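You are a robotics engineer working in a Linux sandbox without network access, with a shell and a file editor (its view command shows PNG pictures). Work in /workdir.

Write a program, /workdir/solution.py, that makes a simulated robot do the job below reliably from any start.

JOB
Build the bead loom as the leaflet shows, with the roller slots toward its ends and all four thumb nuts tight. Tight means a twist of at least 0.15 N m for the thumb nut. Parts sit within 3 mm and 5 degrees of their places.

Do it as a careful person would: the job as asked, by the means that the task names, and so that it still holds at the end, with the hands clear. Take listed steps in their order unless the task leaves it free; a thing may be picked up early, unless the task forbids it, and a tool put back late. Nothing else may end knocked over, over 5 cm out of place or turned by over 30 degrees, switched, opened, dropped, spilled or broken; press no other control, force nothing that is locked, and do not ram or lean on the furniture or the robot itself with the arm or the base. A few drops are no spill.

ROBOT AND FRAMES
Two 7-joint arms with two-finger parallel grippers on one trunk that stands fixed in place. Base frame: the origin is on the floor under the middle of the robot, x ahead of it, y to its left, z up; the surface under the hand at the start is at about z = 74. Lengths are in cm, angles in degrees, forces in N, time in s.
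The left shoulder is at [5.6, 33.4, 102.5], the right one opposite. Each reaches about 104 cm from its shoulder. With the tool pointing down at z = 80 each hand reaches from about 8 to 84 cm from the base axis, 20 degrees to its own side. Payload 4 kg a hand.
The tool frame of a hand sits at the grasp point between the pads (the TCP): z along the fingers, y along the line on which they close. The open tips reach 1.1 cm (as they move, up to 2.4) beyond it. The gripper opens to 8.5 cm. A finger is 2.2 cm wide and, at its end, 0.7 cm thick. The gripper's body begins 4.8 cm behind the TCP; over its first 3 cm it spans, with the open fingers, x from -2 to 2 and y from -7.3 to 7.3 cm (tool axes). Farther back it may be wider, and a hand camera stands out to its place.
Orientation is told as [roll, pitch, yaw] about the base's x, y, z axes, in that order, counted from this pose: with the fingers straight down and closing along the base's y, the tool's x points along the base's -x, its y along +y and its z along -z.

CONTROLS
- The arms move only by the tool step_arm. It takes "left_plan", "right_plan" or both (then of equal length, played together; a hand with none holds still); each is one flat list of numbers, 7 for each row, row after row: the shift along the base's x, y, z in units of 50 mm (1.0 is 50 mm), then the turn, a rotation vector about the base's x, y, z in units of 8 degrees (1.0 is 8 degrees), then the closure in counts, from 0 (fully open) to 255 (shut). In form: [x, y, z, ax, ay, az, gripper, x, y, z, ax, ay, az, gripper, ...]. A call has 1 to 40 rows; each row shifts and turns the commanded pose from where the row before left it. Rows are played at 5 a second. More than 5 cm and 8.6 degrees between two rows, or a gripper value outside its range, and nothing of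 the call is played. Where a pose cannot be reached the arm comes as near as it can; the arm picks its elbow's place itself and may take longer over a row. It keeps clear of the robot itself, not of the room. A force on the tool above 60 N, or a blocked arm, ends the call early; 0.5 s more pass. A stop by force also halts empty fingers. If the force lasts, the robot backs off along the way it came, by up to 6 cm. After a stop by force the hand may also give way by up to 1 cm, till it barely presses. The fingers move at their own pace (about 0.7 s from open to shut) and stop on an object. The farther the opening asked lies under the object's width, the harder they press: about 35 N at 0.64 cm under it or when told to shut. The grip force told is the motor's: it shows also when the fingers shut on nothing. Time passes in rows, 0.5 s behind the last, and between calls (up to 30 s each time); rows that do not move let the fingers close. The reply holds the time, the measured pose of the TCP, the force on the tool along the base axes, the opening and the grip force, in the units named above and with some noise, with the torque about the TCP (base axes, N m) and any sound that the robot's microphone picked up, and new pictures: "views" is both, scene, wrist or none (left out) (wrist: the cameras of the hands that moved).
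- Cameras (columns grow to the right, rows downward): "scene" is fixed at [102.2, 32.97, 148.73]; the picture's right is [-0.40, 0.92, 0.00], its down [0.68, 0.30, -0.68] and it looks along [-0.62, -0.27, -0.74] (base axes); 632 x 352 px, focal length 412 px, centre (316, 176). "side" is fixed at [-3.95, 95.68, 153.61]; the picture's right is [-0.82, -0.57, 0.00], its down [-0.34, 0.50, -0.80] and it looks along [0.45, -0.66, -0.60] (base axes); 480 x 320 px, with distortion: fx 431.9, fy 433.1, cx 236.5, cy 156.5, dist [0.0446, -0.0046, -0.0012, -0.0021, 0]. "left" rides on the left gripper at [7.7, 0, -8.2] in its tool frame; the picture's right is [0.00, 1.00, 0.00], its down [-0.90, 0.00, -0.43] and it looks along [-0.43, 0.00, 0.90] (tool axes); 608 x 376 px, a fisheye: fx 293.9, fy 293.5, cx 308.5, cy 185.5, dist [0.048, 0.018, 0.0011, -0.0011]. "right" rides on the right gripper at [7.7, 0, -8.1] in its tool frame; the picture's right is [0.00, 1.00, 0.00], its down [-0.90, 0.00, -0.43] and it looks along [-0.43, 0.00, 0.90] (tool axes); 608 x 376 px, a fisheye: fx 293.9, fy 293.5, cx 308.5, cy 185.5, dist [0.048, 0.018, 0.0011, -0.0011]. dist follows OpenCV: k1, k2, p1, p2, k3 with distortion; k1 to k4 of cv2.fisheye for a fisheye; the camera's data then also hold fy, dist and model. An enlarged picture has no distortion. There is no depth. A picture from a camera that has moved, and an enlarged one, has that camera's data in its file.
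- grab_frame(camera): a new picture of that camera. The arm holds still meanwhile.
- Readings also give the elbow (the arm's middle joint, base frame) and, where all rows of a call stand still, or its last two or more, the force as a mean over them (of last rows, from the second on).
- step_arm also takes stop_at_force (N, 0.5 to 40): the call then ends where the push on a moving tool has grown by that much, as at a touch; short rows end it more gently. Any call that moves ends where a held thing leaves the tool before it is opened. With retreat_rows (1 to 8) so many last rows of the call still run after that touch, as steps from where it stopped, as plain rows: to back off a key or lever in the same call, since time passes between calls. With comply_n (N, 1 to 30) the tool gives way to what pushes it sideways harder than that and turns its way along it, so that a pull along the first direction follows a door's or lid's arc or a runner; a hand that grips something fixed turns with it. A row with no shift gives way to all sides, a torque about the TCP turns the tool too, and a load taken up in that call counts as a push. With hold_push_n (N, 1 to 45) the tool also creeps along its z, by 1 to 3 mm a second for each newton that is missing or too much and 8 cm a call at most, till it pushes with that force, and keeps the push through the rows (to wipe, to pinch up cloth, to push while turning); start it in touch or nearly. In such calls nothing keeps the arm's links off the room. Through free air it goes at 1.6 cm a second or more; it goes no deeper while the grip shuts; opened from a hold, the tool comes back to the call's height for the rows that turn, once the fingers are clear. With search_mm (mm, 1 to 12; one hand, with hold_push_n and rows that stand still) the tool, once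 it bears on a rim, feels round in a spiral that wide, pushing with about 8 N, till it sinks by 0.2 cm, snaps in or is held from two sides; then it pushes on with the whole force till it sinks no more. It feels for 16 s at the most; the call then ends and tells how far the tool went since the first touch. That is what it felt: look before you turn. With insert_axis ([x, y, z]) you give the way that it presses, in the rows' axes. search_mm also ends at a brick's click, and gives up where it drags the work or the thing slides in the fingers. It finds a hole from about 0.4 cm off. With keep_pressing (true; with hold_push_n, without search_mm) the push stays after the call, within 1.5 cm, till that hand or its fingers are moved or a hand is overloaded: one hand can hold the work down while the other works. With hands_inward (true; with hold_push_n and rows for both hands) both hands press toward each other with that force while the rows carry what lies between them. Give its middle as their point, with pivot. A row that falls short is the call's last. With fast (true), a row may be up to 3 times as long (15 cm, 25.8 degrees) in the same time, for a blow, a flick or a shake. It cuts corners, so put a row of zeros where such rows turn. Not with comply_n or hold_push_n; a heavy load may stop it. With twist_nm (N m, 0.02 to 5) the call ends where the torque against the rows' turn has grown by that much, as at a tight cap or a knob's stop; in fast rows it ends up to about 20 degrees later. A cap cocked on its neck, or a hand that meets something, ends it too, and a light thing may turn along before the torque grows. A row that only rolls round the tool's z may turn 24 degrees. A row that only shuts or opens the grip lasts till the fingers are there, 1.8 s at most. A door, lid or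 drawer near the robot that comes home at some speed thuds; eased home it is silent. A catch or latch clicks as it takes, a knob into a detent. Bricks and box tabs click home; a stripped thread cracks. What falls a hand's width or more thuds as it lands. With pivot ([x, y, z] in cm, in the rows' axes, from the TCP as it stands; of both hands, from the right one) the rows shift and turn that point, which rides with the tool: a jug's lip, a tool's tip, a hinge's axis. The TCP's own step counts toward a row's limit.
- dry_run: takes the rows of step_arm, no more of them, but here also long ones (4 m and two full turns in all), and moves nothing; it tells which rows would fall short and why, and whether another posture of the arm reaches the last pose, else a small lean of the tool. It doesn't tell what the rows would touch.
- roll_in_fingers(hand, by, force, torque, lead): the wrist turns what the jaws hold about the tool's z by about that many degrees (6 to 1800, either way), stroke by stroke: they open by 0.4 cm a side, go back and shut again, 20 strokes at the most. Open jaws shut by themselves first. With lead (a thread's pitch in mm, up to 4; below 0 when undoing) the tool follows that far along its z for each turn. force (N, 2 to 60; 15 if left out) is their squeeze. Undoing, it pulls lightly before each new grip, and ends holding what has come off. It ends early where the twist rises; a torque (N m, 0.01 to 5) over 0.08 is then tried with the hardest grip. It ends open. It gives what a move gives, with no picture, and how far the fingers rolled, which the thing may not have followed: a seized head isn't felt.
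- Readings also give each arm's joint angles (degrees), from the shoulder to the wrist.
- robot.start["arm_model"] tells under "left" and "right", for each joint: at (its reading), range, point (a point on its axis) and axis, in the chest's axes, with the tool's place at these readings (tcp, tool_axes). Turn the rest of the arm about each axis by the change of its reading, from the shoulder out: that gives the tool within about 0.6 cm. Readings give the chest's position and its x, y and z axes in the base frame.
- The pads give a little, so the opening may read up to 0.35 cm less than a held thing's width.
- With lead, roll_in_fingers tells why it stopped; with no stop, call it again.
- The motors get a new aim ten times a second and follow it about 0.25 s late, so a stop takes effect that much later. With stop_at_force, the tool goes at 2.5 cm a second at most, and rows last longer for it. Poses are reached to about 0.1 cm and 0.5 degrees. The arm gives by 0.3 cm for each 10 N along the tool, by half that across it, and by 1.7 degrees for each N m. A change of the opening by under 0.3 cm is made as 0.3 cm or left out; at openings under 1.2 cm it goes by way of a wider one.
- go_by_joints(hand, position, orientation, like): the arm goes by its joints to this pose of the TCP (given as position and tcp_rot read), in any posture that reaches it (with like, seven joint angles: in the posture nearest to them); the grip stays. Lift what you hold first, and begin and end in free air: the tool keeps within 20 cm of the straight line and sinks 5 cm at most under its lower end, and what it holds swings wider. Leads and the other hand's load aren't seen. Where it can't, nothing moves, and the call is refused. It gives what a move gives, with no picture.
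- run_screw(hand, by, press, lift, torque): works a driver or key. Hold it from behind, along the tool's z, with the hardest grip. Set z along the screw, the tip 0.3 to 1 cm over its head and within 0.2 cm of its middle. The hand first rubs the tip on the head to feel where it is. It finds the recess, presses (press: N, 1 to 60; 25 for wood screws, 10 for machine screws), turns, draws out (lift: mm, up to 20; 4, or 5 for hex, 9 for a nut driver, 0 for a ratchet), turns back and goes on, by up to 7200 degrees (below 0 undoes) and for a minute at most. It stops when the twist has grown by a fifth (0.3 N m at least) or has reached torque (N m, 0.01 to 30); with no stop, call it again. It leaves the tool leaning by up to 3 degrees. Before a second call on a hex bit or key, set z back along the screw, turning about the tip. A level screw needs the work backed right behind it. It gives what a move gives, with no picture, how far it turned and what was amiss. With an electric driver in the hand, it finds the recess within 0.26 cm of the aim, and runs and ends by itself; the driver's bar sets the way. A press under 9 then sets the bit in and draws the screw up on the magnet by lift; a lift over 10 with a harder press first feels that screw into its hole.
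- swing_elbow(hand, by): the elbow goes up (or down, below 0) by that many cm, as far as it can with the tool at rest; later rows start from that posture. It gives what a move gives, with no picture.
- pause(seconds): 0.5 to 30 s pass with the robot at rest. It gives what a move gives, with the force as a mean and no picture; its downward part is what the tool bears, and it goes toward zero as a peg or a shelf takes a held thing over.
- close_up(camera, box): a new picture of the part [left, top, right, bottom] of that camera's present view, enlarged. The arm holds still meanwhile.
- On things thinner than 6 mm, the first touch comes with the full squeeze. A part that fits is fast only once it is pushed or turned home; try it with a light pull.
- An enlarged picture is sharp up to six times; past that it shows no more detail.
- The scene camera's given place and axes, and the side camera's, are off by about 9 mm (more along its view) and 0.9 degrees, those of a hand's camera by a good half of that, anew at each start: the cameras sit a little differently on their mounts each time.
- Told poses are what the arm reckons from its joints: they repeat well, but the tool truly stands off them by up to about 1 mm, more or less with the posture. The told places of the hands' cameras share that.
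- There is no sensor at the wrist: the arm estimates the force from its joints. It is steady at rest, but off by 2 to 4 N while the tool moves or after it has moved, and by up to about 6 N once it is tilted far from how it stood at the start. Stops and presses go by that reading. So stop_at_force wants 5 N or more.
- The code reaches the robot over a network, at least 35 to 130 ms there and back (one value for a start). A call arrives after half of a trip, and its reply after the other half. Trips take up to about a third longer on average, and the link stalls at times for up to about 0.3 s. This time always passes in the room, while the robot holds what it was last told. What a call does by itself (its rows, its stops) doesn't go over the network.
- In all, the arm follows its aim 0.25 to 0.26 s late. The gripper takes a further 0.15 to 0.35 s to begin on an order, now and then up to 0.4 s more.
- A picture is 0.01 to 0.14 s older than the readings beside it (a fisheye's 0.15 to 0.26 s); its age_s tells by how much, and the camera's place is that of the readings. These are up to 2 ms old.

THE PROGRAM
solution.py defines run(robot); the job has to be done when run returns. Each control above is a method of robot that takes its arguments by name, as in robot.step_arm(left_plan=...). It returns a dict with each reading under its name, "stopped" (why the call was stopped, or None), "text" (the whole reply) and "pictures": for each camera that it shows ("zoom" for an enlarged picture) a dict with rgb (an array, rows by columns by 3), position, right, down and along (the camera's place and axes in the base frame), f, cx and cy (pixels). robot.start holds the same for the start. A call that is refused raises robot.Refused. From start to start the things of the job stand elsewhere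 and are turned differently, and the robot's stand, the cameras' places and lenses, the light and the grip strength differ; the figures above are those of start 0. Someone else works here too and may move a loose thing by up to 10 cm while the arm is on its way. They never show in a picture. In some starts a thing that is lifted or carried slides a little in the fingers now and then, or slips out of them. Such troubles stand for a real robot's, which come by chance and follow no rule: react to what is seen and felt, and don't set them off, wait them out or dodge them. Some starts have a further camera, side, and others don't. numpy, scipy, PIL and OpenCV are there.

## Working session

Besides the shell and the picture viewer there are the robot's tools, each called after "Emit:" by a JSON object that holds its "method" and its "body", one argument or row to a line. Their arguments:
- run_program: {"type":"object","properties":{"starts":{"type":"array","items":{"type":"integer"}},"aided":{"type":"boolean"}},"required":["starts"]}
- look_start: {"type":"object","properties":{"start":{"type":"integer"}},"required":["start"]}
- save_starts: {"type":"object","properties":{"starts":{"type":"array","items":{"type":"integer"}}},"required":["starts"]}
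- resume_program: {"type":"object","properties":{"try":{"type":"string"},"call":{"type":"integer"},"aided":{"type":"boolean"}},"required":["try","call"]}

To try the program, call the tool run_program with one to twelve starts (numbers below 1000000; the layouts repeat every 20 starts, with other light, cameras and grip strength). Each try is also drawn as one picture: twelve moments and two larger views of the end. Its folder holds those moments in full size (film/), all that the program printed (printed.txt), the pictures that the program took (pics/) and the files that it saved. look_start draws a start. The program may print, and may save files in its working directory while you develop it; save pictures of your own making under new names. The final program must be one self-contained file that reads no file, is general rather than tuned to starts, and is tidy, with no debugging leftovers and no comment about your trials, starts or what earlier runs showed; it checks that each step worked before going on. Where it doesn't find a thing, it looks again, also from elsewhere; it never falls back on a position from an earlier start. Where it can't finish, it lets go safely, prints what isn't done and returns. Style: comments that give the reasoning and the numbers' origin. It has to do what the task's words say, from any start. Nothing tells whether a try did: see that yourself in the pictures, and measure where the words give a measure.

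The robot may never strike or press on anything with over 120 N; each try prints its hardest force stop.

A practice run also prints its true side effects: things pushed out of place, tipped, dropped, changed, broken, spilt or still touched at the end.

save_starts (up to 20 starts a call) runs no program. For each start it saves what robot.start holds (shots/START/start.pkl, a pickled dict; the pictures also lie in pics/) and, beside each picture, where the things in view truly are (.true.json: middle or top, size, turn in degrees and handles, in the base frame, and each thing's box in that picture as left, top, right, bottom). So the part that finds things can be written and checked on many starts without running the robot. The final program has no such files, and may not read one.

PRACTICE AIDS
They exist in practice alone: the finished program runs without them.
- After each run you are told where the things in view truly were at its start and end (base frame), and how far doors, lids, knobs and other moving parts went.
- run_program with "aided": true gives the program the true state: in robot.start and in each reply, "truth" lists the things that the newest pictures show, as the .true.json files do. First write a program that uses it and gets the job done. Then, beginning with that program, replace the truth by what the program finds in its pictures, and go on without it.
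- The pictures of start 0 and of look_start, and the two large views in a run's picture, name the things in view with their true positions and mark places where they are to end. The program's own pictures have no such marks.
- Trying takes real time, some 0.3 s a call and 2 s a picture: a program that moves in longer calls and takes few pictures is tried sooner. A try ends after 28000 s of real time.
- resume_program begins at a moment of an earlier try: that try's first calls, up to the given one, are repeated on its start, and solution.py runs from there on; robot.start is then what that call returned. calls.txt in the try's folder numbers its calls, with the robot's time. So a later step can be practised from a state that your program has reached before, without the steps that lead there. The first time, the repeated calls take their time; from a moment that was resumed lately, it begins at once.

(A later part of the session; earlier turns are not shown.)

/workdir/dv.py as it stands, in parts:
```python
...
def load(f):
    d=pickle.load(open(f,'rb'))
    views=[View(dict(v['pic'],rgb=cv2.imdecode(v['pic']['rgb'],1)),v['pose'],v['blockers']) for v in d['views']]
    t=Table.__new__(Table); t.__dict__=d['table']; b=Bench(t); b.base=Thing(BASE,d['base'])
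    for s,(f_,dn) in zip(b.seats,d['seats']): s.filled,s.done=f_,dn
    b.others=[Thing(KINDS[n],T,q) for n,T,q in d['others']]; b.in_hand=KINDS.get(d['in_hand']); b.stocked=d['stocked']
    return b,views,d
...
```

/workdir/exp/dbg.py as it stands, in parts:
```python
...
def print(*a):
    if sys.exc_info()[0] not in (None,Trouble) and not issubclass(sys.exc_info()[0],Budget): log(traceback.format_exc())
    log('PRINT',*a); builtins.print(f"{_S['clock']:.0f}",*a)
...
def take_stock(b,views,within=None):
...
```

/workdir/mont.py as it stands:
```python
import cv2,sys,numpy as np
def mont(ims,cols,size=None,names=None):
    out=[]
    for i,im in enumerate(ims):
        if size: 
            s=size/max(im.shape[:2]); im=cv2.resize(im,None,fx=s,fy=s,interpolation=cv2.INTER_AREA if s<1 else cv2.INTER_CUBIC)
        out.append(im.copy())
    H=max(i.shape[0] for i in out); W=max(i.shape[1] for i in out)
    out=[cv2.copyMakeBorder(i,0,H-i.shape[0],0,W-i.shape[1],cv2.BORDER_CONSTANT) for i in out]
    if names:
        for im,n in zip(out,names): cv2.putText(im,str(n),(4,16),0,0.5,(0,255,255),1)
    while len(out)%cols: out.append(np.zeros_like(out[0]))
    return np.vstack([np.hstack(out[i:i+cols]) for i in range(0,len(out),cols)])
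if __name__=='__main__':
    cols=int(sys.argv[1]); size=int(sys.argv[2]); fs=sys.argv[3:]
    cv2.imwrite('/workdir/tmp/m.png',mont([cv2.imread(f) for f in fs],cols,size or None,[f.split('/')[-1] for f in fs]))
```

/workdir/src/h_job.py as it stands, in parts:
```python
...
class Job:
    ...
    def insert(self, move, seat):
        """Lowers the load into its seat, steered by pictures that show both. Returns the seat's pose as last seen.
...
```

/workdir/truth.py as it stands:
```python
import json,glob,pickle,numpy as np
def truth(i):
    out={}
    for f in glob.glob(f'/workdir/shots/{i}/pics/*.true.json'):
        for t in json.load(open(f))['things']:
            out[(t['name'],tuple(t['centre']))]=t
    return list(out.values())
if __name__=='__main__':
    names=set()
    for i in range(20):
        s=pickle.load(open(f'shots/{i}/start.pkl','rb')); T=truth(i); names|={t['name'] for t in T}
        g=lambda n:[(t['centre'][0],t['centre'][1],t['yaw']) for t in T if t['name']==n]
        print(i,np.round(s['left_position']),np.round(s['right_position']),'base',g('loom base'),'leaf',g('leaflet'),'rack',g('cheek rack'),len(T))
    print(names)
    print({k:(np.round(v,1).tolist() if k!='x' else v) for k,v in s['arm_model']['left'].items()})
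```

```bash
cd /workdir && ls tmp/*.py exp/ && cat dv.py | head -60; dmesg 2>/dev/null | tail -5; cat /sys/fs/cgroup/memory.max /sys/fs/cgroup/memory.peak /sys/fs/cgroup/memory.events 2>/dev/null
```

```text
tmp/e1.py
tmp/e2.py
tmp/e3.py
tmp/e30.py
tmp/e31.py
tmp/e32.py
tmp/e33.py
tmp/e34.py
tmp/e35.py
tmp/e36.py
tmp/e4.py
tmp/e5.py
tmp/e6.py
tmp/e7.py
tmp/ins.py
tmp/lset.py
tmp/n5.py
tmp/nutstop.py
tmp/prof.py
tmp/reg.py
tmp/reg2.py
tmp/reg3.py
tmp/rfit.py
tmp/rm.py
tmp/rm2.py
tmp/rset.py
tmp/sl.py
tmp/sp.py
tmp/st.py
tmp/st2.py
tmp/tv.py
tmp/twist.py

exp/:
cal.py
dbg.py
drop.py
h1.py
inj1.py
n1.py
n2.py
n3.py
n4.py
n5.py
o1.py
s1.py
short.py
t1.py
t2.py
t_nuts.py
t_over.py
t_reach.py
import glob,pickle,os,numpy as np,cv2,time
from mont import mont
from truth import truth
g={}
exec(compile(''.join(open(f).read() for f in sorted(glob.glob('/workdir/src/[a-y]_*.py'))),'src','exec'),g)
globals().update({k:v for k,v in g.items() if not k.startswith('__')})
np.set_printoptions(precision=2,suppress=True,linewidth=200)
def six(T): return np.r_[T[:3,3],Rotation.from_matrix(T[:3,:3]).as_rotvec(degrees=True)]
KINDS={k.name:k for k in(BASE,RACK,REST,LEAFLET,CHEEK,ROLLER,COMB,NUT)}
def load(f):
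    d=pickle.load(open(f,'rb'))
    views=[View(dict(v['pic'],rgb=cv2.imdecode(v['pic']['rgb'],1)),v['pose'],v['blockers']) for v in d['views']]
    t=Table.__new__(Table); t.__dict__=d['table']; b=Bench(t); b.base=Thing(BASE,d['base'])
    for s,(f_,dn) in zip(b.seats,d['seats']): s.filled,s.done=f_,dn
    b.others=[Thing(KINDS[n],T,q) for n,T,q in d['others']]; b.in_hand=KINDS.get(d['in_hand']); b.stocked=d['stocked']
    return b,views,d
def line(t): return f'{t.kind.name} {t.middle} yaw {bearing(t.pose[:3,0]):.0f} up {t.pose[2,:3]}'+(' ?' if t.in_doubt else '')
def overlay(views,things,known=()):
    ims=[]
    for v in views:
        im=v.rgb[:,:,::-1].copy()
        for t in things:
            o=Outline(v,t.kind.shape,t.pose,known); W=int(round(max(.05*o.scale,2))); off,w=o.match(W)
            for q,k,ww in zip(o.pixels,off,w): cv2.circle(im,(int(q[0]),int(q[1])),1,(0,255,0) if ww>0 and abs(k)<.65*W else (0,0,255),-1)
        ims.append(im)
    return ims
```

```bash
cd /workdir && cat src/b_view.py src/c_fit.py
```

```text
# ---------------------------------------------------------------------------
# Pictures, and fitting shapes to their edges
# ---------------------------------------------------------------------------

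def told_pose(picture):
    axes = np.column_stack([picture['right'], picture['down'], picture['along']])
    return pose(picture['position'], Rotation.from_matrix(axes).as_matrix())


class View:
    """A picture, its camera's pose and lens, and the solids of the hand that stand in its way."""

    def __init__(self, picture, camera, blockers=()):
        self.picture, self.rgb = picture, np.ascontiguousarray(picture['rgb'])
        self.height, self.width = self.rgb.shape[:2]
        self.pose = camera
        self.focal = np.array([picture['f'], picture.get('fy', picture['f'])], float)
        self.fisheye = picture['dist'] if picture.get('model') == 'fisheye' else None
        self.centre = np.array([picture['cx'], picture['cy']], float) - 0.5   # told from the first pixel's corner
        self.blockers = list(blockers)
        # Edges are sought in the square root of the brightness, so that those in shade count too.
        self.tones = cv2.GaussianBlur(16 * np.sqrt(self.rgb.astype(np.float32) + 4), (0, 0), 0.7)
        self.tensors = {}

    @property
    def eye(self):
        return self.pose[:3, 3]

    def image_of(self, local):
        """Pixels of points given in the camera's own axes."""
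        if self.fisheye is None:
            return self.centre + self.focal * local[..., :2] / np.maximum(local[..., 2:], 1e-3)
        radius = np.maximum(np.linalg.norm(local[..., :2], axis=-1, keepdims=True), 1e-9)
        off_axis = np.arctan2(radius, local[..., 2:])
        bent = off_axis * (1 + np.polyval([*self.fisheye[3::-1], 0], off_axis ** 2))
        return self.centre + self.focal * local[..., :2] * bent / radius

    def project(self, points):
        return self.image_of(apply(inverse(self.pose), points))

    def inside(self, pixels, margin=0):
        return ((pixels[..., 0] >= margin) & (pixels[..., 0] <= self.width - 1 - margin)
                & (pixels[..., 1] >= margin) & (pixels[..., 1] <= self.height - 1 - margin))

    def sees(self, points, others=()):
        return self.inside(self.project(points), 2) & ~hidden(self.eye, points, [*self.blockers, *others])

    def sample(self, image, pixels):
        """The image's values at an array of pixels of any shape; remap takes at most 32767 to a side."""
        flat = pixels.reshape(-1, 2).astype(np.float32)
        block = np.concatenate([flat, np.zeros((128 - len(flat) % 128, 2), np.float32)]).reshape(-1, 128, 2)
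        values = cv2.remap(image, block, None, cv2.INTER_LINEAR, borderMode=cv2.BORDER_REPLICATE)
        return values.reshape(-1, *image.shape[2:])[:len(flat)].reshape(*pixels.shape[:-1], *image.shape[2:])

    @cached_property
    def tints(self):
        """Masks of the kit's colours. They are told against the table's grey, which takes out the colour cast.

        The limits are logarithms of red over green and of green over blue, set wide round what each material shows.
        """
        r, g, b = np.log(cv2.GaussianBlur(self.rgb.astype(np.float32), (0, 0), 1) + 4).transpose(2, 0, 1)
        red, yellow = r - g, g - b
        grey = (np.abs(red) < 0.15) & (np.abs(yellow) < 0.15) & (g > np.log(70))
        if grey.any():
            red, yellow, g = (a - np.median(a[grey]) for a in (red, yellow, g))
        bright = np.exp(g)
        masks = {'grey': (np.abs(red) < 0.1) & (np.abs(yellow) < 0.11) & (bright > 0.4),
                 'teal': red < -0.2,
                 'brass': (yellow > 0.3) | (yellow > 0.08) & (bright > 1.4),    # a glint is nearly white
                 'light wood': (red > 0.06) & (yellow > 0.13) & (bright > 0.35),
                 'dark wood': (red > 0.08) & (yellow < 0.33) & (bright < 0.95)}
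        return {name: mask.astype(np.float32) for name, mask in masks.items()}

    def shows(self, colour, points):
        return self.sample(self.tints[colour], self.project(points)) > 0.4

    def steps(self, pixels, normals, reach):
        """How steeply the colour changes across each edge point, at whole pixels from -reach to reach."""
        offsets = np.arange(-reach - 1, reach + 2)
        line = pixels[:, None] + offsets[None, :, None] * normals[:, None]
        beside = normals[:, None, ::-1] * [1.5, -1.5]
        profile = sum(self.sample(self.tones, line + k * beside) for k in (-1, 0, 1)) / 3
        return np.linalg.norm(profile[:, 2:] - profile[:, :-2], axis=2) / 2

    def edge_tensor(self, blur):
        """For each pixel the products (xx, yy, xy) of the edge's unit normal, times how clear the edge is."""
        blur = max(round(2 * blur) / 2, 0.5)
        if blur not in self.tensors:
            gx, gy = (cv2.Sobel(self.tones, cv2.CV_32F, i, 1 - i, scale=1 / 8) for i in (1, 0))
            tensor = np.dstack([(gx * gx).sum(2), (gy * gy).sum(2), (gx * gy).sum(2)])
            tensor /= tensor[..., :1] + tensor[..., 1:2] + (CLEAR_EDGE * 0.7) ** 2
            self.tensors[blur] = cv2.GaussianBlur(tensor, (0, 0), blur)
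        return self.tensors[blur]


class Outline:
    """The visible edge points of one shape in one view."""

    def __init__(self, view, shape, T, others=(), spacing=0.0):
        self.view = view
        self.scale = view.focal[0] / norm(view.eye - T[:3, 3])   # pixels per cm
        self.thinning = max(spacing * self.scale / 5, 1)         # the points are 5 pixels apart, or spacing cm
        points, along = edge_points(shape, (view.eye - T[:3, 3]) @ T[:3, :3], 5 * self.thinning / self.scale)
        placed = apply(T, points)
        pixels, ahead = view.project([placed, placed + 0.01 * along @ T[:3, :3].T])
        tangent = ahead - pixels
        # An edge that points at the camera has no direction in the picture.
        keep = view.inside(pixels, 3) & (np.linalg.norm(tangent, axis=1) > 0.003 * self.scale)
        keep &= ~hidden(view.eye, placed, [*view.blockers, *others])
        self.points, self.pixels = points[keep], pixels[keep]
        self.normals = unit(tangent[keep])[:, ::-1] * [1, -1]

    def match(self, reach):
        """For each point the likeliest edge within reach: its offset in pixels, and a weight (0 for none)."""
        if not len(self.points):
            return np.zeros(0), np.zeros(0)
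        steep = self.view.steps(self.pixels, self.normals, reach + 1)
        before, middle, after = steep[:, :-2], steep[:, 1:-1], steep[:, 2:]
        offsets = np.arange(-reach, reach + 1)
        worth = np.where((middle >= before) & (middle > after) & (middle > FAINTEST_EDGE), middle, 0)
        worth = np.sqrt(np.minimum(worth, 4 * CLEAR_EDGE)) * np.exp(-(offsets / (0.9 * reach)) ** 2)
        rows, best = np.arange(len(worth)), worth.argmax(1)
        b, m, a = before[rows, best], middle[rows, best], after[rows, best]
        between = np.clip((a - b) / np.maximum(2 * (2 * m - a - b), 1e-6), -0.5, 0.5)
        return offsets[best] + between, np.where(worth[rows, best] > 0, np.minimum(m / CLEAR_EDGE, 1), 0)


FAINTEST_EDGE = 1.5    # tone steps per pixel: the grain of a plain face stays below this
CLEAR_EDGE = 6.0       # from here on an edge has full weight
LIKELY = 0.6           # a real thing shows at least this share of its edges
SURE = 0.82            # and a wrong pose less than this


def adjust(terms, spread, reach, rounds=5):
    """Finds the numbers x (zero at first, each about as uncertain as its spread) that lay shapes on their edges.

    A term is (view, shape, others, place); place(x) gives the camera's and the shape's pose. Edges are sought
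    within reach (cm) at first and ever nearer then. Returns x, the edges' share that was found, and the outlines.
    """
    spread = np.asarray(spread, float)
    x = np.zeros(len(spread))
    for level in range(rounds + 1):
        outlines, offsets, weights, widths, slopes = [], [], [], [], []
        for view, shape, others, place in terms:
            view.pose, T = place(x)
            outline = Outline(view, shape, T, others)
            last = max(0.05 * outline.scale, 2.0)    # neither the shapes nor the pictures are truer than this
            first = max(reach * outline.scale, last)
            width = int(round(first * (last / first) ** min(level / (rounds - 1), 1)))
            offset, weight = outline.match(width)
            slope = np.zeros((len(offset), len(x)))
            for i, step in enumerate(1e-3 * np.eye(len(x))):
                camera, moved = place(x + step)
                pixels = view.image_of(apply(inverse(camera) @ moved, outline.points))
                slope[:, i] = ((pixels - outline.pixels) * outline.normals).sum(1) / 1e-3
            outlines.append(outline)
            offsets.append(offset), weights.append(weight), slopes.append(slope)
            widths.append(np.full(len(offset), width))
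        offset, weight, width, slope = map(np.concatenate, (offsets, weights, widths, slopes))
        if len(offset) < 12:
            return x, 0.0, outlines
        if level == rounds:
            return x, float(np.mean(np.minimum(2 * weight, 1) * (np.abs(offset) < 0.65 * width))), outlines
        step = np.zeros(len(x))
        for tolerance in (1.0, 0.6, 0.4, 0.3, 0.3):
            # Points far off the fit belong to other edges and lose their say. Neighbouring points share
            # their errors, so each counts as if it were good to just 1.5 pixels.
            say = weight / (1 + ((slope @ step - offset) / (tolerance * width + 0.3)) ** 2) ** 2 / 1.5 ** 2
            step = np.linalg.solve(slope.T @ (slope * say[:, None]) + np.diag(spread ** -2.0),
                                   slope.T @ (say * offset) - x / spread ** 2)
        x = x + step


class Match:
    """A shape's pose as fitted, the share of its edges that was found there, and on how many points that rests."""

    def __init__(self, T, share, outlines):
        self.pose, self.share, self.outlines = rigid(T), share, outlines
        self.count = sum(len(o.points) for o in outlines)
        # Chance alone finds up to half of any outline, so only what lies beyond that speaks for the shape.
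        self.evidence = self.count * (share - 0.5)
        self.likely = share > LIKELY and self.count >= 20

    def share_within(self, slack):
        """The share of the edges that is found within slack cm: the measure for a shape whose parts have play."""
        weights = [outline.match(max(round(slack * outline.scale), 2))[1] for outline in self.outlines]
        return np.minimum(2 * np.concatenate(weights), 1).sum() / max(self.count, 20)


def refine(views, shape, guess, spread, reach, others=(), frame=None):
    """Fits a pose near the guess. The spread (3 shifts, 3 turns) is told in frame; if left out, level at the guess."""
    frame = pose(guess[:3, 3]) if frame is None else frame
    rest = inverse(frame) @ guess
    terms = [(v, shape, others, lambda x, camera=v.pose: (camera, frame @ nudge(x) @ rest)) for v in views]
    x, share, outlines = adjust(terms, spread, reach)
    return Match(frame @ nudge(x) @ rest, share, outlines)


def support(view, shape, guess, moves, blur, others=()):
    """How well a picture's edges back each of many moved copies of the guess: the mean, and over how many points.

    moves is a stack of poses that act in the base frame; blur (cm) is about half the step between them.
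    """
    outline = Outline(view, shape, guess, others, 2 * blur)
    every = max(1, len(outline.points) // 80)
    points, normals = apply(guess, outline.points[::every]), outline.normals[::every]
    if len(points) < 6:
        return np.zeros(len(moves)), 0
    local = inverse(view.pose) @ moves
    pixels = view.image_of(points @ local[:, :3, :3].transpose(0, 2, 1) + local[:, None, :3, 3])
    tensor = view.sample(view.edge_tensor(blur * outline.scale), pixels)
    across = (tensor * np.c_[normals ** 2, 2 * normals.prod(1)]).sum(2)
    along = tensor[..., 0] + tensor[..., 1] - across
    return ((across - 0.5 * along) * view.inside(pixels)).mean(1), len(outline.points) * outline.thinning


def sweep(views, shape, guess, moves, blur, others=(), best=3):
    """Of many moved copies of the guess, the few distinct ones that the pictures back best."""
    backing = sum(np.multiply(*support(view, shape, guess, moves, blur, others)) for view in views)
    probes = apply(guess, shape.corners[:: max(1, len(shape.corners) // 8)])
    chosen = []
    for i in np.argsort(-backing)[:300]:
        if all(np.abs(apply(moves[i], probes) - apply(moves[j], probes)).max() > 5 * blur for j in chosen):
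            chosen.append(i)
            if len(chosen) == best:
                break
    return [moves[i] @ guess for i in chosen]


def grid(frame, spans, steps):
    """Moves over +-spans (3 shifts, 3 turns) in the given frame, as poses that act in the base frame."""
    ranges = [np.arange(-np.ceil(s / d), np.ceil(s / d) + 1) * d for s, d in zip(spans, steps)]
    six = np.stack(np.meshgrid(*ranges, indexing='ij'), -1).reshape(-1, 6)
    moves = np.tile(np.eye(4), (len(six), 1, 1))
    moves[:, :3, :3] = Rotation.from_rotvec(six[:, 3:], degrees=True).as_matrix()
    moves[:, :3, 3] = six[:, :3]
    return frame @ moves @ inverse(frame)


def locate(views, shape, guess, spans, spread, others=(), frame=None):
    """Searches +-spans round the guess (3 shifts, 3 turns, in frame) and fits the shape where it matches best."""
    frame = pose(guess[:3, 3]) if frame is None else frame
    radius = np.linalg.norm(apply(inverse(frame) @ guess, shape.corners), axis=1).max()
    step = 0.1
    while True:
        steps = np.array([step] * 3 + [np.degrees(1.5 * step / radius)] * 3)
        if np.prod(2 * np.ceil(np.asarray(spans) / steps) + 1) < 6000:
            break
        step *= 1.15
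    starts = sweep(views, shape, guess, grid(frame, spans, steps), step / 2, others)
    fits = [refine(views, shape, T, spread, max(1.5 * step, 0.2), others, T @ inverse(guess) @ frame) for T in starts]
    return max(fits, key=lambda match: match.share * min(1.0, match.count / max(fits[0].count, 1)) ** 0.5)
```

```bash
cd /workdir && cat > tmp/mem.py <<'E'
import sys,resource,time
sys.path.insert(0,'/workdir')
from dv import *
rss=lambda: resource.getrusage(resource.RUSAGE_SELF).ru_maxrss/1024
print('import',rss())
b,views,d=load(sys.argv[1]); print('loaded',rss(),[v.rgb.shape for v in views][:2])
t=time.time(); b.take_stock(views,d['within']); print('done',rss(),round(time.time()-t),'s',len(b.others))
E
for s in 61 75 60; do python3 tmp/mem.py runs/030_start$s/stock0045.pkl; done; ps aux --sort=-rss | head -5; grep -h "real" runs/030_*/log.txt
```

```text
import 91.7890625
loaded 125.59375 [(376, 608, 3), (376, 608, 3)]
done 440.2578125 52 s 15
import 92.06640625
loaded 125.5703125 [(376, 608, 3), (376, 608, 3)]
done 452.7890625 48 s 15
import 92.21484375
USER       PID %CPU %MEM    VSZ   RSS TTY      STAT START   TIME COMMAND
root         1  0.6  0.3  66420 14256 ?        S<Ll Dec27   4:28 /process_api --firecracker-init --addr 0.0.0.0:2024 --max-ws-buffer-size 32768 --block-local-connections --log-vsock-port 5002 --control-vsock-port 5001 --listen-vsock-port 2024 --tcp-readiness-only --auth-required
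agent     8244  0.0  0.1   7112  4212 ?        R    03:51   0:00 ps aux --sort=-rss
agent      445  0.0  0.0   6048  3536 ?        Ss   Dec27   0:00 bash /dev/fd/3
  1558 #756 real 1817
  1610 #782 real 1901
  1492 #789 real 1697
  1236 #402 real 2113
  1471 #738 real 1757
  1438 #754 real 1599
  1642 #827 real 1851
  1609 #798 real 1955
  1432 #775 real 1726
  1580 #657 real 1932Traceback (most recent call last):
  File "/workdir/tmp/mem.py", line 6, in <module>
    b,views,d=load(sys.argv[1]); print('loaded',rss(),[v.rgb.shape for v in views][:2])
              ~~~~^^^^^^^^^^^^^
  File "/workdir/dv.py", line 11, in load
    d=pickle.load(open(f,'rb'))
                  ~~~~^^^^^^^^
FileNotFoundError: [Errno 2] No such file or directory: 'runs/030_start60/stock0045.pkl'
```

```bash
cd /workdir && cat > tmp/mem2.py <<'E'
import sys,resource,time,tracemalloc
sys.path.insert(0,'/workdir')
from dv import *
import dv
b,views,d=load(sys.argv[1])
tracemalloc.start()
def wrapm(cls,name):
    f=getattr(cls,name)
    def h(s,*a,**k):
        cur=tracemalloc.get_traced_memory()[0]; tracemalloc.reset_peak()
        r=f(s,*a,**k); c,p=tracemalloc.get_traced_memory()
        if p-cur>30e6: print(name,getattr(getattr(s,'kind',None),'name',''),f'cur {cur/1e6:.0f} peak {p/1e6:.0f} after {c/1e6:.0f}')
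        return r
    setattr(cls,name,h)
for n in('__init__','tinted','hunches','confirmed'): wrapm(Hunt,n)
b.take_stock(views,d['within'])
print([sorted(v.tensors) for v in views], tracemalloc.get_traced_memory())
E
python3 tmp/mem2.py runs/030_start61/stock0045.pkl | cut -c1-600 | awk 'NR<12 || NR%10==0 {print} {l=$0} END{print l}'
```

```text
tinted leaflet cur 3 peak 54 after 40
hunches leaflet cur 40 peak 98 after 89
tinted roller cur 113 peak 257 after 113
hunches roller cur 113 peak 229 after 133
hunches roller cur 133 peak 248 after 133
hunches roller cur 133 peak 248 after 133
hunches roller cur 133 peak 248 after 133
hunches roller cur 133 peak 248 after 133
hunches roller cur 133 peak 248 after 133
hunches roller cur 133 peak 249 after 133
hunches roller cur 133 peak 249 after 133
hunches roller cur 134 peak 250 after 134
hunches roller cur 136 peak 251 after 136
hunches roller cur 137 peak 252 after 137
[[1.0, 1.5, 2.0, 2.5], [1.0, 1.5, 2.0, 2.5], [1.0, 1.5, 2.0, 2.5, 3.0], [1.0, 1.5, 2.0, 2.5], [1.0, 1.5, 2.0, 2.5], [1.0, 1.5, 2.0, 2.5], [1.0, 1.5, 2.0, 2.5], [1.0, 1.5, 2.0, 2.5]] (127353195, 132612758)
```

```bash
cd /workdir && cat src/e_hand.py src/g_plan.py
```

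```text
# ---------------------------------------------------------------------------
# A hand
# ---------------------------------------------------------------------------

FINGERS_DOWN = pose(axes=np.diag([-1.0, 1.0, -1.0]))
FULLY_OPEN = 8.52
STILL = np.zeros(6)


def tool(position, yaw, pitch=0.0):
    """A tool pose. At yaw 0 the camera is on the robot's side; a positive pitch turns its view toward straight down."""
    return pose(position) @ turn(z=yaw) @ turn(y=pitch) @ FINGERS_DOWN


def yaw_of(T):
    """The turn about the vertical that is left once the tool's lean is taken out."""
    R = T[:3, :3] @ FINGERS_DOWN[:3, :3]
    return float(np.degrees(np.arctan2(R[1, 0] - R[0, 1], R[0, 0] + R[1, 1])))


def lean_of(T):
    return angle(T[..., :3, 2], -UP)


def tip_reach(width):
    """How far the finger tips lie beyond the TCP at an opening; the pads were measured in the hand's own pictures."""
    return float(np.interp(width, [0, 1.33, 2.83, 5.24, 7.0, 8.53], [2.37, 2.35, 2.27, 1.97, 1.55, 1.06]))


def pads(width):
    """The two pads in the tool frame: 3.75 x 2.18 x 0.67 cm, with the tips' corners rounded by 0.49."""
    tip, a = tip_reach(width), np.radians(np.linspace(0, 90, 5))
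    corner = np.c_[0.6 + 0.49 * np.cos(a), tip - 0.49 + 0.49 * np.sin(a)]
    pad = plate([(-1.09, tip - 3.75), (1.09, tip - 3.75), *corner, *(corner[::-1] * [-1, 1])], 0.67)
    ends = pad.edges[:, :2]
    pad.edges[(np.ptp(ends[..., 1], axis=1) > 0.1) & (ends[:, 0, 2] > tip - 1), 4, 0] = 0    # no edges in the rounding
    pad = pad.moved(shift(y=width / 2 + 0.335))
    return pad + pad.moved(turn(z=180))


def jaw_pieces(width, tip):
    """Both fingers and the palm as pairs of oblongs in the tool frame, measured in the other hand's pictures."""
    side = width / 2
    levels = [oblong((-half, half), span, z) for half, span, z in [
        (2.0, (0, 4.0), -10.2), (2.0, (0.5, 6.3 + side / 4), -7.6),                          # links
        (1.45, (side, side + 3.1), tip - 4.65), (1.1, (side, side + 1.3), tip - 3.75),       # knuckle
        (1.1, (side, side + 1.25), tip - 0.65), (1.1, (side, side + 0.7), tip - 0.35),       # pad and its back
        (0.75, (side, side + 0.7), tip)]]
    finger = np.array(list(zip(levels, levels[1:])))
    return [*finger, *(finger * [-1, -1, 1]), np.array([oblong((-2, 2), (-3.8, 3.8), z) for z in (-10.2, -5.1)])]


@lru_cache(None)
def jaws(width):
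    """Solids that enclose what the camera sees of its own hand, with 0.15 cm to spare."""
    pieces = jaw_pieces(width, tip_reach(width))
    return Shape((), [loft(piece).solids[0] + [0, 0, 0, 0.15] for piece in pieces])


@lru_cache(None)
def skin(opening, width):
    """Points on the outside of the whole hand at an opening, with the tips as far out as they come at width."""
    def faces(piece, spacing):
        points = np.array(piece, float)[:, [0, 1, 3, 2]].reshape(2, 2, 2, 3)
        for axis in range(3):
            first, last = np.split(points, 2, axis)
            count = int(np.linalg.norm(last - first, axis=-1).max() / spacing) + 2
            points = np.concatenate([first + t * (last - first) for t in np.linspace(0, 1, count)], axis)
        inner = np.zeros(points.shape[:3], bool)
        inner[1:-1, 1:-1, 1:-1] = True
        return points[~inner]
    blocks = [((-4.5, 4.5), (-4.5, 4.5), (-36, -10.2)), ((-5.4, -3), (-2.5, 2.5), (-12.3, -8.3)),    # body
              ((6.5, 9.8), (-1.3, 1.3), (-12.7, -8)), ((3.3, 7.6), (-4.6, 4.6), (-17.2, -13.4))]     # camera
    return np.vstack([faces(p, 0.45 if p[0, 0, 2] > -4 else 0.9) for p in jaw_pieces(opening, tip_reach(width))]
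                     + [faces([oblong(x, y, h) for h in z], 2.0) for x, y, z in blocks])


def way(A, B, spin, step, turn_step=8.0):
    """Poses along the straight line from A to B, turning by spin about the vertical; long ways ease in and out.

    The tool's lean doesn't go round with the spin, so that the wrist moves about straight as well.
    """
    first, last = (turn_between(tool(T[:3, 3], yaw_of(T)), T) for T in (A, B))
    count = int(np.ceil(max(gap(A, B)[0] / step, (abs(spin) + norm(last - first)) / turn_step, 1)))
    shares = np.ones(count) if count < 3 else np.r_[0.5, np.ones(count - 1), 0.5]
    return [pose(A[:3, 3] + t * (B[:3, 3] - A[:3, 3])) @ turn(*(first + t * (last - first)))
            @ tool((0, 0, 0), yaw_of(A) + t * spin) for t in np.cumsum(shares) / shares.sum()]


def rows_through(poses):
    return [np.r_[B[:3, 3] - A[:3, 3], turn_between(A, B)] for A, B in zip(poses, poses[1:])]


class Hand:
    """One arm with its gripper and camera. load is the part that it holds, at its pose in the tool frame."""

    def __init__(self, robot, side):
        self.robot, self.side = robot, side
        self.sign = 1 if side == 'left' else -1
        self.closure, self.load, self.load_width = 0, None, None
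        self.read(robot.start)
        self.aim = self.pose
        model = robot.start['arm_model'][side]
        joints = np.array(model['point']) + robot.start['chest position']
        self.shoulder = joints[1]
        self.upper_arm, self.lower_arm = norm(joints[3] - joints[1]), norm(joints[5] - joints[3])
        self.hand_length = norm(np.subtract(model['tcp'], model['point'][5]))
        self.lens = robot.start['pictures'][side]
        self.camera = inverse(self.pose) @ told_pose(self.lens)

    def read(self, reply):
        def value(name):
            return np.array(reply[f'{self.side}_{name}'], float)
        self.told = {'position': value('position').tolist(), 'orientation': value('tcp_rot').tolist()}
        axes = Rotation.from_euler('xyz', value('tcp_rot'), degrees=True).as_matrix()
        self.pose = pose(value('position'), axes) @ FINGERS_DOWN
        self.force, self.joints = value('contact_force'), value('joint angles')
        self.width, self.squeeze = float(value('grip_width')), float(value('finger_force'))
        return reply

    # -- reach; these take one tool pose or a stack of them --

    def wrist(self, T):
        """From the shoulder to the wrist."""
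        return T[..., :3, 3] - self.hand_length * T[..., :3, 2] - self.shoulder

    def forearm(self, T):
        """The way that the forearm points, with the elbow up."""
        wrist = self.wrist(T)
        span, along = np.linalg.norm(wrist, axis=-1, keepdims=True), unit(wrist)
        cos = np.clip((span ** 2 + self.lower_arm ** 2 - self.upper_arm ** 2) / (2 * span * self.lower_arm), -1, 1)
        return along * cos - unit(UP - along * along[..., 2:]) * np.sqrt(1 - cos ** 2)

    def winding(self, T):
        """How far the last joint is wound from its stop, 0 to 360 degrees.

        The stop lies where the camera points at the elbow. The elbow hangs outward, which is worth about 10 degrees.
        """
        return (self.sign * bearing(np.einsum('...i,...ij->...j', -self.forearm(T), T[..., :3, :3])) + 10) % 360

    def strain(self, T):
        """What a pose costs the arm: 0 if it is easy, infinite if it is out of reach."""
        span, longest = np.linalg.norm(self.wrist(T), axis=-1), self.upper_arm + self.lower_arm
        bend, to_stop = angle(self.forearm(T), T[..., :3, 2]), np.abs(wrap(self.winding(T)))
        # The elbow folds to a span of 24.3 cm and the wrist bends by 117 degrees. A straight wrist swings wildly.
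        # Beyond 24 cm on the other side the other hand is in the way.
        possible = ((span > 27) & (span < longest - 1.5) & (bend > 15) & (bend < 112) & (to_stop > 12)
                    & (self.sign * T[..., 1, 3] > -24) & (self.sign * (self.wrist(T) + self.shoulder)[..., 1] > -24))
        excess = [(span - longest + 6) / 4, (38 - span) / 8, (bend - 100) / 10, (35 - bend) / 10, (35 - to_stop) / 20]
        return np.where(possible, sum(np.maximum(e, 0) ** 2 for e in excess), np.inf)

    def spin(self, A, B):
        """The turn about the vertical that takes the tool from A, near where it is, to B without passing the stop."""
        wound = self.winding(A)
        wound += 360 * round((180 - self.joints[6] - wound) / 360)
        wanted = self.sign * (self.winding(B) - wound) + wrap(bearing(self.wrist(B)) - bearing(self.wrist(A)))
        return wanted + wrap(yaw_of(B) - yaw_of(A) - wanted)

    def plan_of(self, rows):
        plan = np.c_[np.array(rows) / [5, 5, 5, 8, 8, 8], np.full(len(rows), self.closure)]
        return {f'{self.side}_plan': plan.ravel().tolist()}

    def can_reach(self, T):
        """The robot's own word on coming down to T from above."""
        above = shift(z=10) @ T
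        rows = rows_through([self.aim, *way(self.aim, above, self.spin(self.aim, above), 15.0, 30.0), T])
        return f'{self.side} hand would fall short' not in self.robot.dry_run(**self.plan_of(rows))

    # -- moving --

    def play(self, rows, **options):
        """Plays rows of (shift, rotation vector), in as many calls as they need. Returns why it stopped, or None.

        Rows add to the commanded pose, which is not told, so it is counted along in aim. Joint friction keeps the
        tool up to 0.1 cm and 0.5 degrees off it, now this way and now that; so aim only leans toward the readings,
        and takes them over where the two have plainly parted.
        """
        for i in range(0, len(rows), 40):
            part = rows[i:i + 40]
            stopped = self.read(self.robot.step_arm(**self.plan_of(part), **options))['stopped']
            for row in part:
                self.aim = pose(self.aim[:3, 3] + row[:3], (turn(*row[3:]) @ self.aim)[:3, :3])
            (off, turned), free = gap(self.aim, self.pose), abs(self.force[2]) < 4
            if stopped or off > (0.25 if free else 1.2) or turned > 1.5:
                self.aim = self.pose
            elif free and np.abs(part).sum() > 2:
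                self.aim = pose(0.75 * self.aim[:3, 3] + 0.25 * self.pose[:3, 3],
                                (turn(*(0.25 * turn_between(self.aim, self.pose))) @ self.aim)[:3, :3])
            if self.load and self.width < self.load_width - 0.6:
                name = self.load.kind.name
                self.let_go(self.load_width + 0.6)    # lest the fingers catch it anew, by a corner
                raise Trouble(f'a {name} slipped out of the fingers', self.pose[:3, 3])
            if stopped:
                return stopped
        return None

    def follow(self, poses, **options):
        """Goes through the poses and comes to rest at the last."""
        if not (np.abs(poses[-1][:3, 3] - self.shoulder) < 110).all():
            raise Trouble('a reckoning led out of the room')
        stopped = self.play(rows_through([self.aim, *poses]) + [STILL], **options)
        off, turned = gap(self.pose, poses[-1])
        if off > 0.5 or turned > 3:
            raise Trouble(f'the {self.side} hand {"met something" if stopped else "fell short"}', self.pose[:3, 3])

    def go(self, T, step=3.0, **options):
        """Moves straight to a pose nearby, turning the shorter way."""
        self.follow(way(self.aim, T, wrap(yaw_of(T) - yaw_of(self.aim)), step), **options)

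    def feel_to(self, T, step, force):
        """Moves toward T until it touches. Returns whether it did."""
        rows = rows_through([self.aim, *way(self.aim, T, wrap(yaw_of(T) - yaw_of(self.aim)), step)])
        return self.play(rows + [STILL], stop_at_force=force) is not None

    def roll(self, degrees, step, **options):
        """Turns the upright tool about itself, counter-clockwise from above. Returns whether it was stopped."""
        count = int(np.ceil(abs(degrees) / step))
        return count > 0 and self.play([np.r_[0, 0, 0, 0, 0, degrees / count]] * count, **options) is not None

    @property
    def tangled(self):
        """The shoulder has two postures, a half turn apart in joints 1 and 3. One of them soon meets joint 1's stop."""
        return abs(self.joints[0]) > 100

    def untangle(self):
        """Changes to the shoulder's other posture if need be. The tool swings, so this is for free air."""
        if self.tangled and not self.load:
            like = [wrap(self.joints[0] + 180), -self.joints[1], wrap(self.joints[2] + 180), *self.joints[3:]]
            with suppress(self.robot.Refused):
                self.read(self.robot.go_by_joints(hand=self.side, like=[float(q) for q in like], **self.told))
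            self.aim = self.pose

    def open_to(self, width):
        """Sets the closure for the rows to come."""
        self.closure = int(np.clip(round(255 * (1 - width / FULLY_OPEN)), 0, 255))

    def grip(self, width):
        self.open_to(width)
        self.play([STILL] * 3)

    def let_go(self, width):
        self.load = None
        self.grip(width)

    def body(self):
        """Points on the hand and its load in the tool frame, for the opening that it has and for the one asked."""
        widths = {round(self.width * 2) / 2, round(2 * FULLY_OPEN * (1 - self.closure / 255)) / 2}
        return np.vstack([skin(w, w) for w in widths] + ([self.load.shape.corners] if self.load else []))

    # -- looking --

    def aimed_at(self, point, distance, yaw, pitch=0.0):
        """The tool pose that has this point in the middle of the camera's picture."""
        T = tool((0, 0, 0), yaw, pitch)
        T[:3, 3] = point - apply(T @ self.camera, [0, 0, distance])
        return T

    def view_of(self, picture):
        return View(picture, self.pose @ self.camera, jaws(round(self.width, 1)).moved(self.pose).solids)

    def look(self):
        return self.view_of(self.robot.grab_frame(camera=self.side)['pictures'][self.side])

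    def enlarge(self, low, high):
        reply = self.robot.close_up(camera=self.side, box=[int(v) for v in (*low, *high)])
        return self.view_of(reply['pictures']['zoom'])

    def look_closely(self, points, margin):
        """An enlarged picture of these points and margin cm round them."""
        wide = self.view_of(self.lens)
        pixels = wide.project(points)
        extra = margin * wide.focal[0] / np.linalg.norm(points - wide.eye, axis=1).min()
        low = np.clip(pixels.min(0) - extra, 0, [wide.width - 60, wide.height - 60])
        return self.enlarge(low, np.clip(pixels.max(0) + extra, low + 60, [wide.width, wide.height]))


# ---------------------------------------------------------------------------
# Choosing how to take a part and where to put it
# ---------------------------------------------------------------------------

TOUCH = 0.15       # cm that the hand keeps from everything: about what the things' places are good to
COMFORT = 0.6      # cm that it likes to keep
HOPELESS = 30      # no tool pose that costs this much is used; the greatest lean costs 6.5, and so does a failed try
MOST_LEAN = 58     # degrees; a quarter turn of a part takes 55 one way and 35 on the camera's side


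class Grip:
    """The tool's pose in a part's frame, the point and width that the pads take, and the opening round it."""

    def __init__(self, T, point, width, opening, cost):
        self.pose, self.point, self.width, self.opening, self.cost = T, point, width, opening, cost

    def skin(self, part_pose):
        return apply(part_pose @ self.pose, skin(self.opening, self.width))

    def raised(self, part_pose, lift):
        """The same grip higher up on a part at this pose, or None if the pads would then miss their point."""
        T = shift(*(lift * part_pose[2, :3])) @ self.pose
        x, _, z = apply(inverse(T), self.point)
        if abs(x) < 0.9 and z < tip_reach(self.width) - 0.02:
            return Grip(T, self.point, self.width, self.opening, self.cost + 2 * lift)
        return None


@lru_cache(None)
def grips_of(kind):
    """All grips of a kind: each hold from every side, in steps of 5 degrees about the line on which the pads close."""
    grips = {}
    for (point, axis, width, past, cost), twin, sign in product(kind.holds, kind.twins, (1, -1)):
        across = unit(np.cross(axis, UP if abs(axis[2]) < 0.5 else X))
        start = twin @ pose(point, np.column_stack([across, sign * axis, np.cross(across, sign * axis)]))
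        for about, (spare, extra) in product(range(0, 360, 5), ((1.2, 0), (0.6, 3))):
            T = start @ turn(y=about) @ shift(z=past - tip_reach(width))
            grips[(*np.round(T[:3].ravel(), 2), spare)] = Grip(T, start[:3, 3], width, width + spare, cost + extra)
    return list(grips.values())


class Move:
    """One hand's way to take a part with a grip and leave it at a goal pose."""

    def __init__(self, hand, part, grip, goal, cost):
        self.hand, self.part, self.grip, self.goal, self.cost = hand, part, grip, goal, cost


class Planner:
    """Plans for one part, with everything else where the bench has it."""

    def __init__(self, bench, part, hands, failures):
        self.bench, self.kind, self.hands, self.failures = bench, part.kind, hands, failures
        self.things = bench.things(but=[part])
        self.hard = Relief(bench.table.z + TOUCH, self.things, TOUCH)
        self.soft = Relief(bench.table.z, self.things, COMFORT)

    def effort(self, hand, tools):
        """What tool poses cost, counting the way down to them and the like poses that have failed before."""
        lean = lean_of(tools)
        cost = hand.strain(tools) + hand.strain(shift(z=10) @ tools) + (lean / 25) ** 2 + lean / 50
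        for side, T, penalty in self.failures:
            near = np.linalg.norm(tools[:, :3, 3] - T[:3, 3], axis=1) < 1.5
            cost += penalty * (side == hand.side) * (near & (np.abs(tools[:, :3, :3] - T[:3, :3]).max((1, 2)) < 0.2))
        return np.where((lean < MOST_LEAN) & (cost < HOPELESS), cost, np.inf)

    def clear(self, grip, T):
        """The grip, raised as far as the things round a part at T need, and what their nearness costs."""
        lift = -self.hard.clearance(grip.skin(T))
        grip = grip.raised(T, lift + 0.01) if lift > 0 else grip
        if not grip:
            return None, np.inf
        return grip, 2.0 * (self.soft.clearance(grip.skin(T)) < 0)

    def takes(self, part):
        """For each hand the grips with which it can take the part, with their costs."""
        grips = grips_of(self.kind)
        tools = part.pose @ np.array([grip.pose for grip in grips])
        efforts = {hand: self.effort(hand, tools) for hand in self.hands}
        takes = {hand: [] for hand in self.hands}
        for i in np.flatnonzero(np.isfinite(np.min(list(efforts.values()), axis=0))):
            grip, crowding = self.clear(grips[i], part.pose)
            if grip and not self.kind.shape.contains(grip.skin(np.eye(4)), TOUCH).any():
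                for hand in self.hands:
                    takes[hand].append((grip, efforts[hand][i] + crowding))
        return {hand: found for hand, found in takes.items() if found}

    def move(self, part, takes, goal, to_screw=False):
        """The cheapest move of the part to the goal, or None.

        A nut that is to be screwed on has to be held from straight above, with the wrist wound back.
        """
        options = []
        for (hand, found), twin in product(takes.items(), self.kind.twins):
            tools = goal @ twin @ np.array([grip.pose for grip, _ in found])
            costs = self.effort(hand, tools) + [grip.cost + cost for grip, cost in found]
            if to_screw:
                costs += np.where(lean_of(tools) < 3, np.abs(hand.winding(tools) - wound_back(hand)) / 30, np.inf)
            options += [(costs[i], hand, *found[i], goal @ twin) for i in np.flatnonzero(np.isfinite(costs))]
        best = None
        for cost, hand, grip, _, T in sorted(options, key=lambda option: option[0]):
            if best and cost >= best.cost:
                break
            final, crowding = self.clear(grip, T)
            if final and self.hard.clearance(final.skin(part.pose)) >= 0:
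                cost += crowding + final.cost - grip.cost
                if not best or cost < best.cost:
                    best = Move(hand, part, final, T, cost)
        return best

    def free_spots(self):
        """Bare places of the table with room all round, those in front of the robot first."""
        table = self.bench.table
        spots = lattice(1.0, table.z)
        free = (table.bare > 0) & table.holds(spots, 2) & (self.soft.under(spots) <= table.z + 0.01)
        room = cv2.distanceTransform(free.astype(np.uint8), cv2.DIST_L2, 5)
        worth = np.minimum(room, 8) - 0.2 * np.linalg.norm(spots[..., :2] - [48, 0], axis=2)
        worth[room < self.kind.radius / 2 + 1.5] = -np.inf
        for _ in range(12):
            spot = spots.reshape(-1, 3)[worth.argmax()]
            if np.isfinite(worth.max()):
                yield spot
            worth[np.linalg.norm(spots - spot, axis=2) < 6] = -np.inf

    def drag(self, part):
        """For a part that no grip gets on with: a way to draw it to where it has more room, with shut tips on its top.

        Returns the hand (None if there is no way), its pose at the touch, and the shift.
        """
        table, probes, hand_skin = self.bench.table, apply(part.pose, self.kind.probes), skin(0, 0)
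        floor, top = Relief(table.z, self.things), Relief(table.z, [part])
        level = np.abs(floor.heights - probes[:, 2].min()) < 0.4
        room = cv2.distanceTransform(level.astype(np.uint8), cv2.DIST_L2, 5) * floor.CELL
        touches = [tool(part.middle, yaw) for yaw in range(0, 360, 30)]
        touches = np.array([shift(z=-top.clearance(apply(T, hand_skin))) @ T for T in touches])
        options = []
        for way_out, length in product(circle(0, 0, 0, 1, 16), (3, 5, 8)):
            steps = np.arange(0.5, length + 0.1, 0.5)[:, None, None] * way_out
            if floor.clearance(probes + steps) < -0.4 or not table.holds(probes + steps[-1], 2).all():
                continue
            gain = min(room[floor.cells(probes + steps[-1])].min(), 3) - 0.1 * length
            for hand in self.hands:
                efforts = self.effort(hand, touches) + self.effort(hand, pose(length * way_out) @ touches)
                options += [(e / 10 - gain, hand, T, steps) for e, T in zip(efforts, touches) if np.isfinite(e)]
        for _, hand, T, steps in sorted(options, key=lambda option: option[0]):
            if self.hard.clearance(apply(T, hand_skin) + steps) > 0:
                return hand, T, steps[-1, 0]
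        return None, None, None

    def set_downs(self, part, takes, spot, most_flips):
        """The moves that leave the part on this spot, at most so many flips from the way it is built in."""
        moves = []
        for rest, flips, yaws in self.kind.rests:
            for yaw in range(*yaws, 30) if flips <= most_flips else ():
                goal = pose(spot) @ turn(z=yaw) @ shift(*-apply(rest, self.kind.marks[0])[:2]) @ rest
                if self.soft.under(apply(goal, self.kind.shape.corners)).max() <= spot[2] + 0.01:
                    moves.append(self.move(part, takes, goal))
        return sorted(filter(None, moves), key=lambda move: move.cost)

    def stopover(self, part, takes, goal):
        """A move that sets the part down where a new grip gets it to the goal, or a flip nearer to that.

        If it can't be flipped from where it lies, it is first carried as it is to a place with more room.
        """
        flips = self.kind.flips(part.pose)
        for most_flips, spot in product(sorted({max(flips - 1, 0), flips}), list(self.free_spots())):
            options = []
            for move in self.set_downs(part, takes, spot, most_flips)[:5]:
                there = Thing(self.kind, move.goal)
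                ways, left = self.takes(there), self.kind.flips(there.pose)
                direct = self.move(there, ways, goal, self.kind is NUT)
                onward = [direct] if direct else self.set_downs(there, ways, spot, left - 1)
                options += [(move.cost + onward[0].cost + 10 * (not direct), move)] if onward else []
            if options:
                return min(options, key=lambda option: option[0])[1]
        return None


# Degrees that a nut is turned in one grip. That keeps 60 clear of the wrist's stop at both ends, and the half flat
# over seven shows whether the nut has followed.
STROKE = 225


def wound_back(hand):
    """The winding at which a clockwise stroke begins."""
    return 180 + hand.sign * STROKE / 2
```

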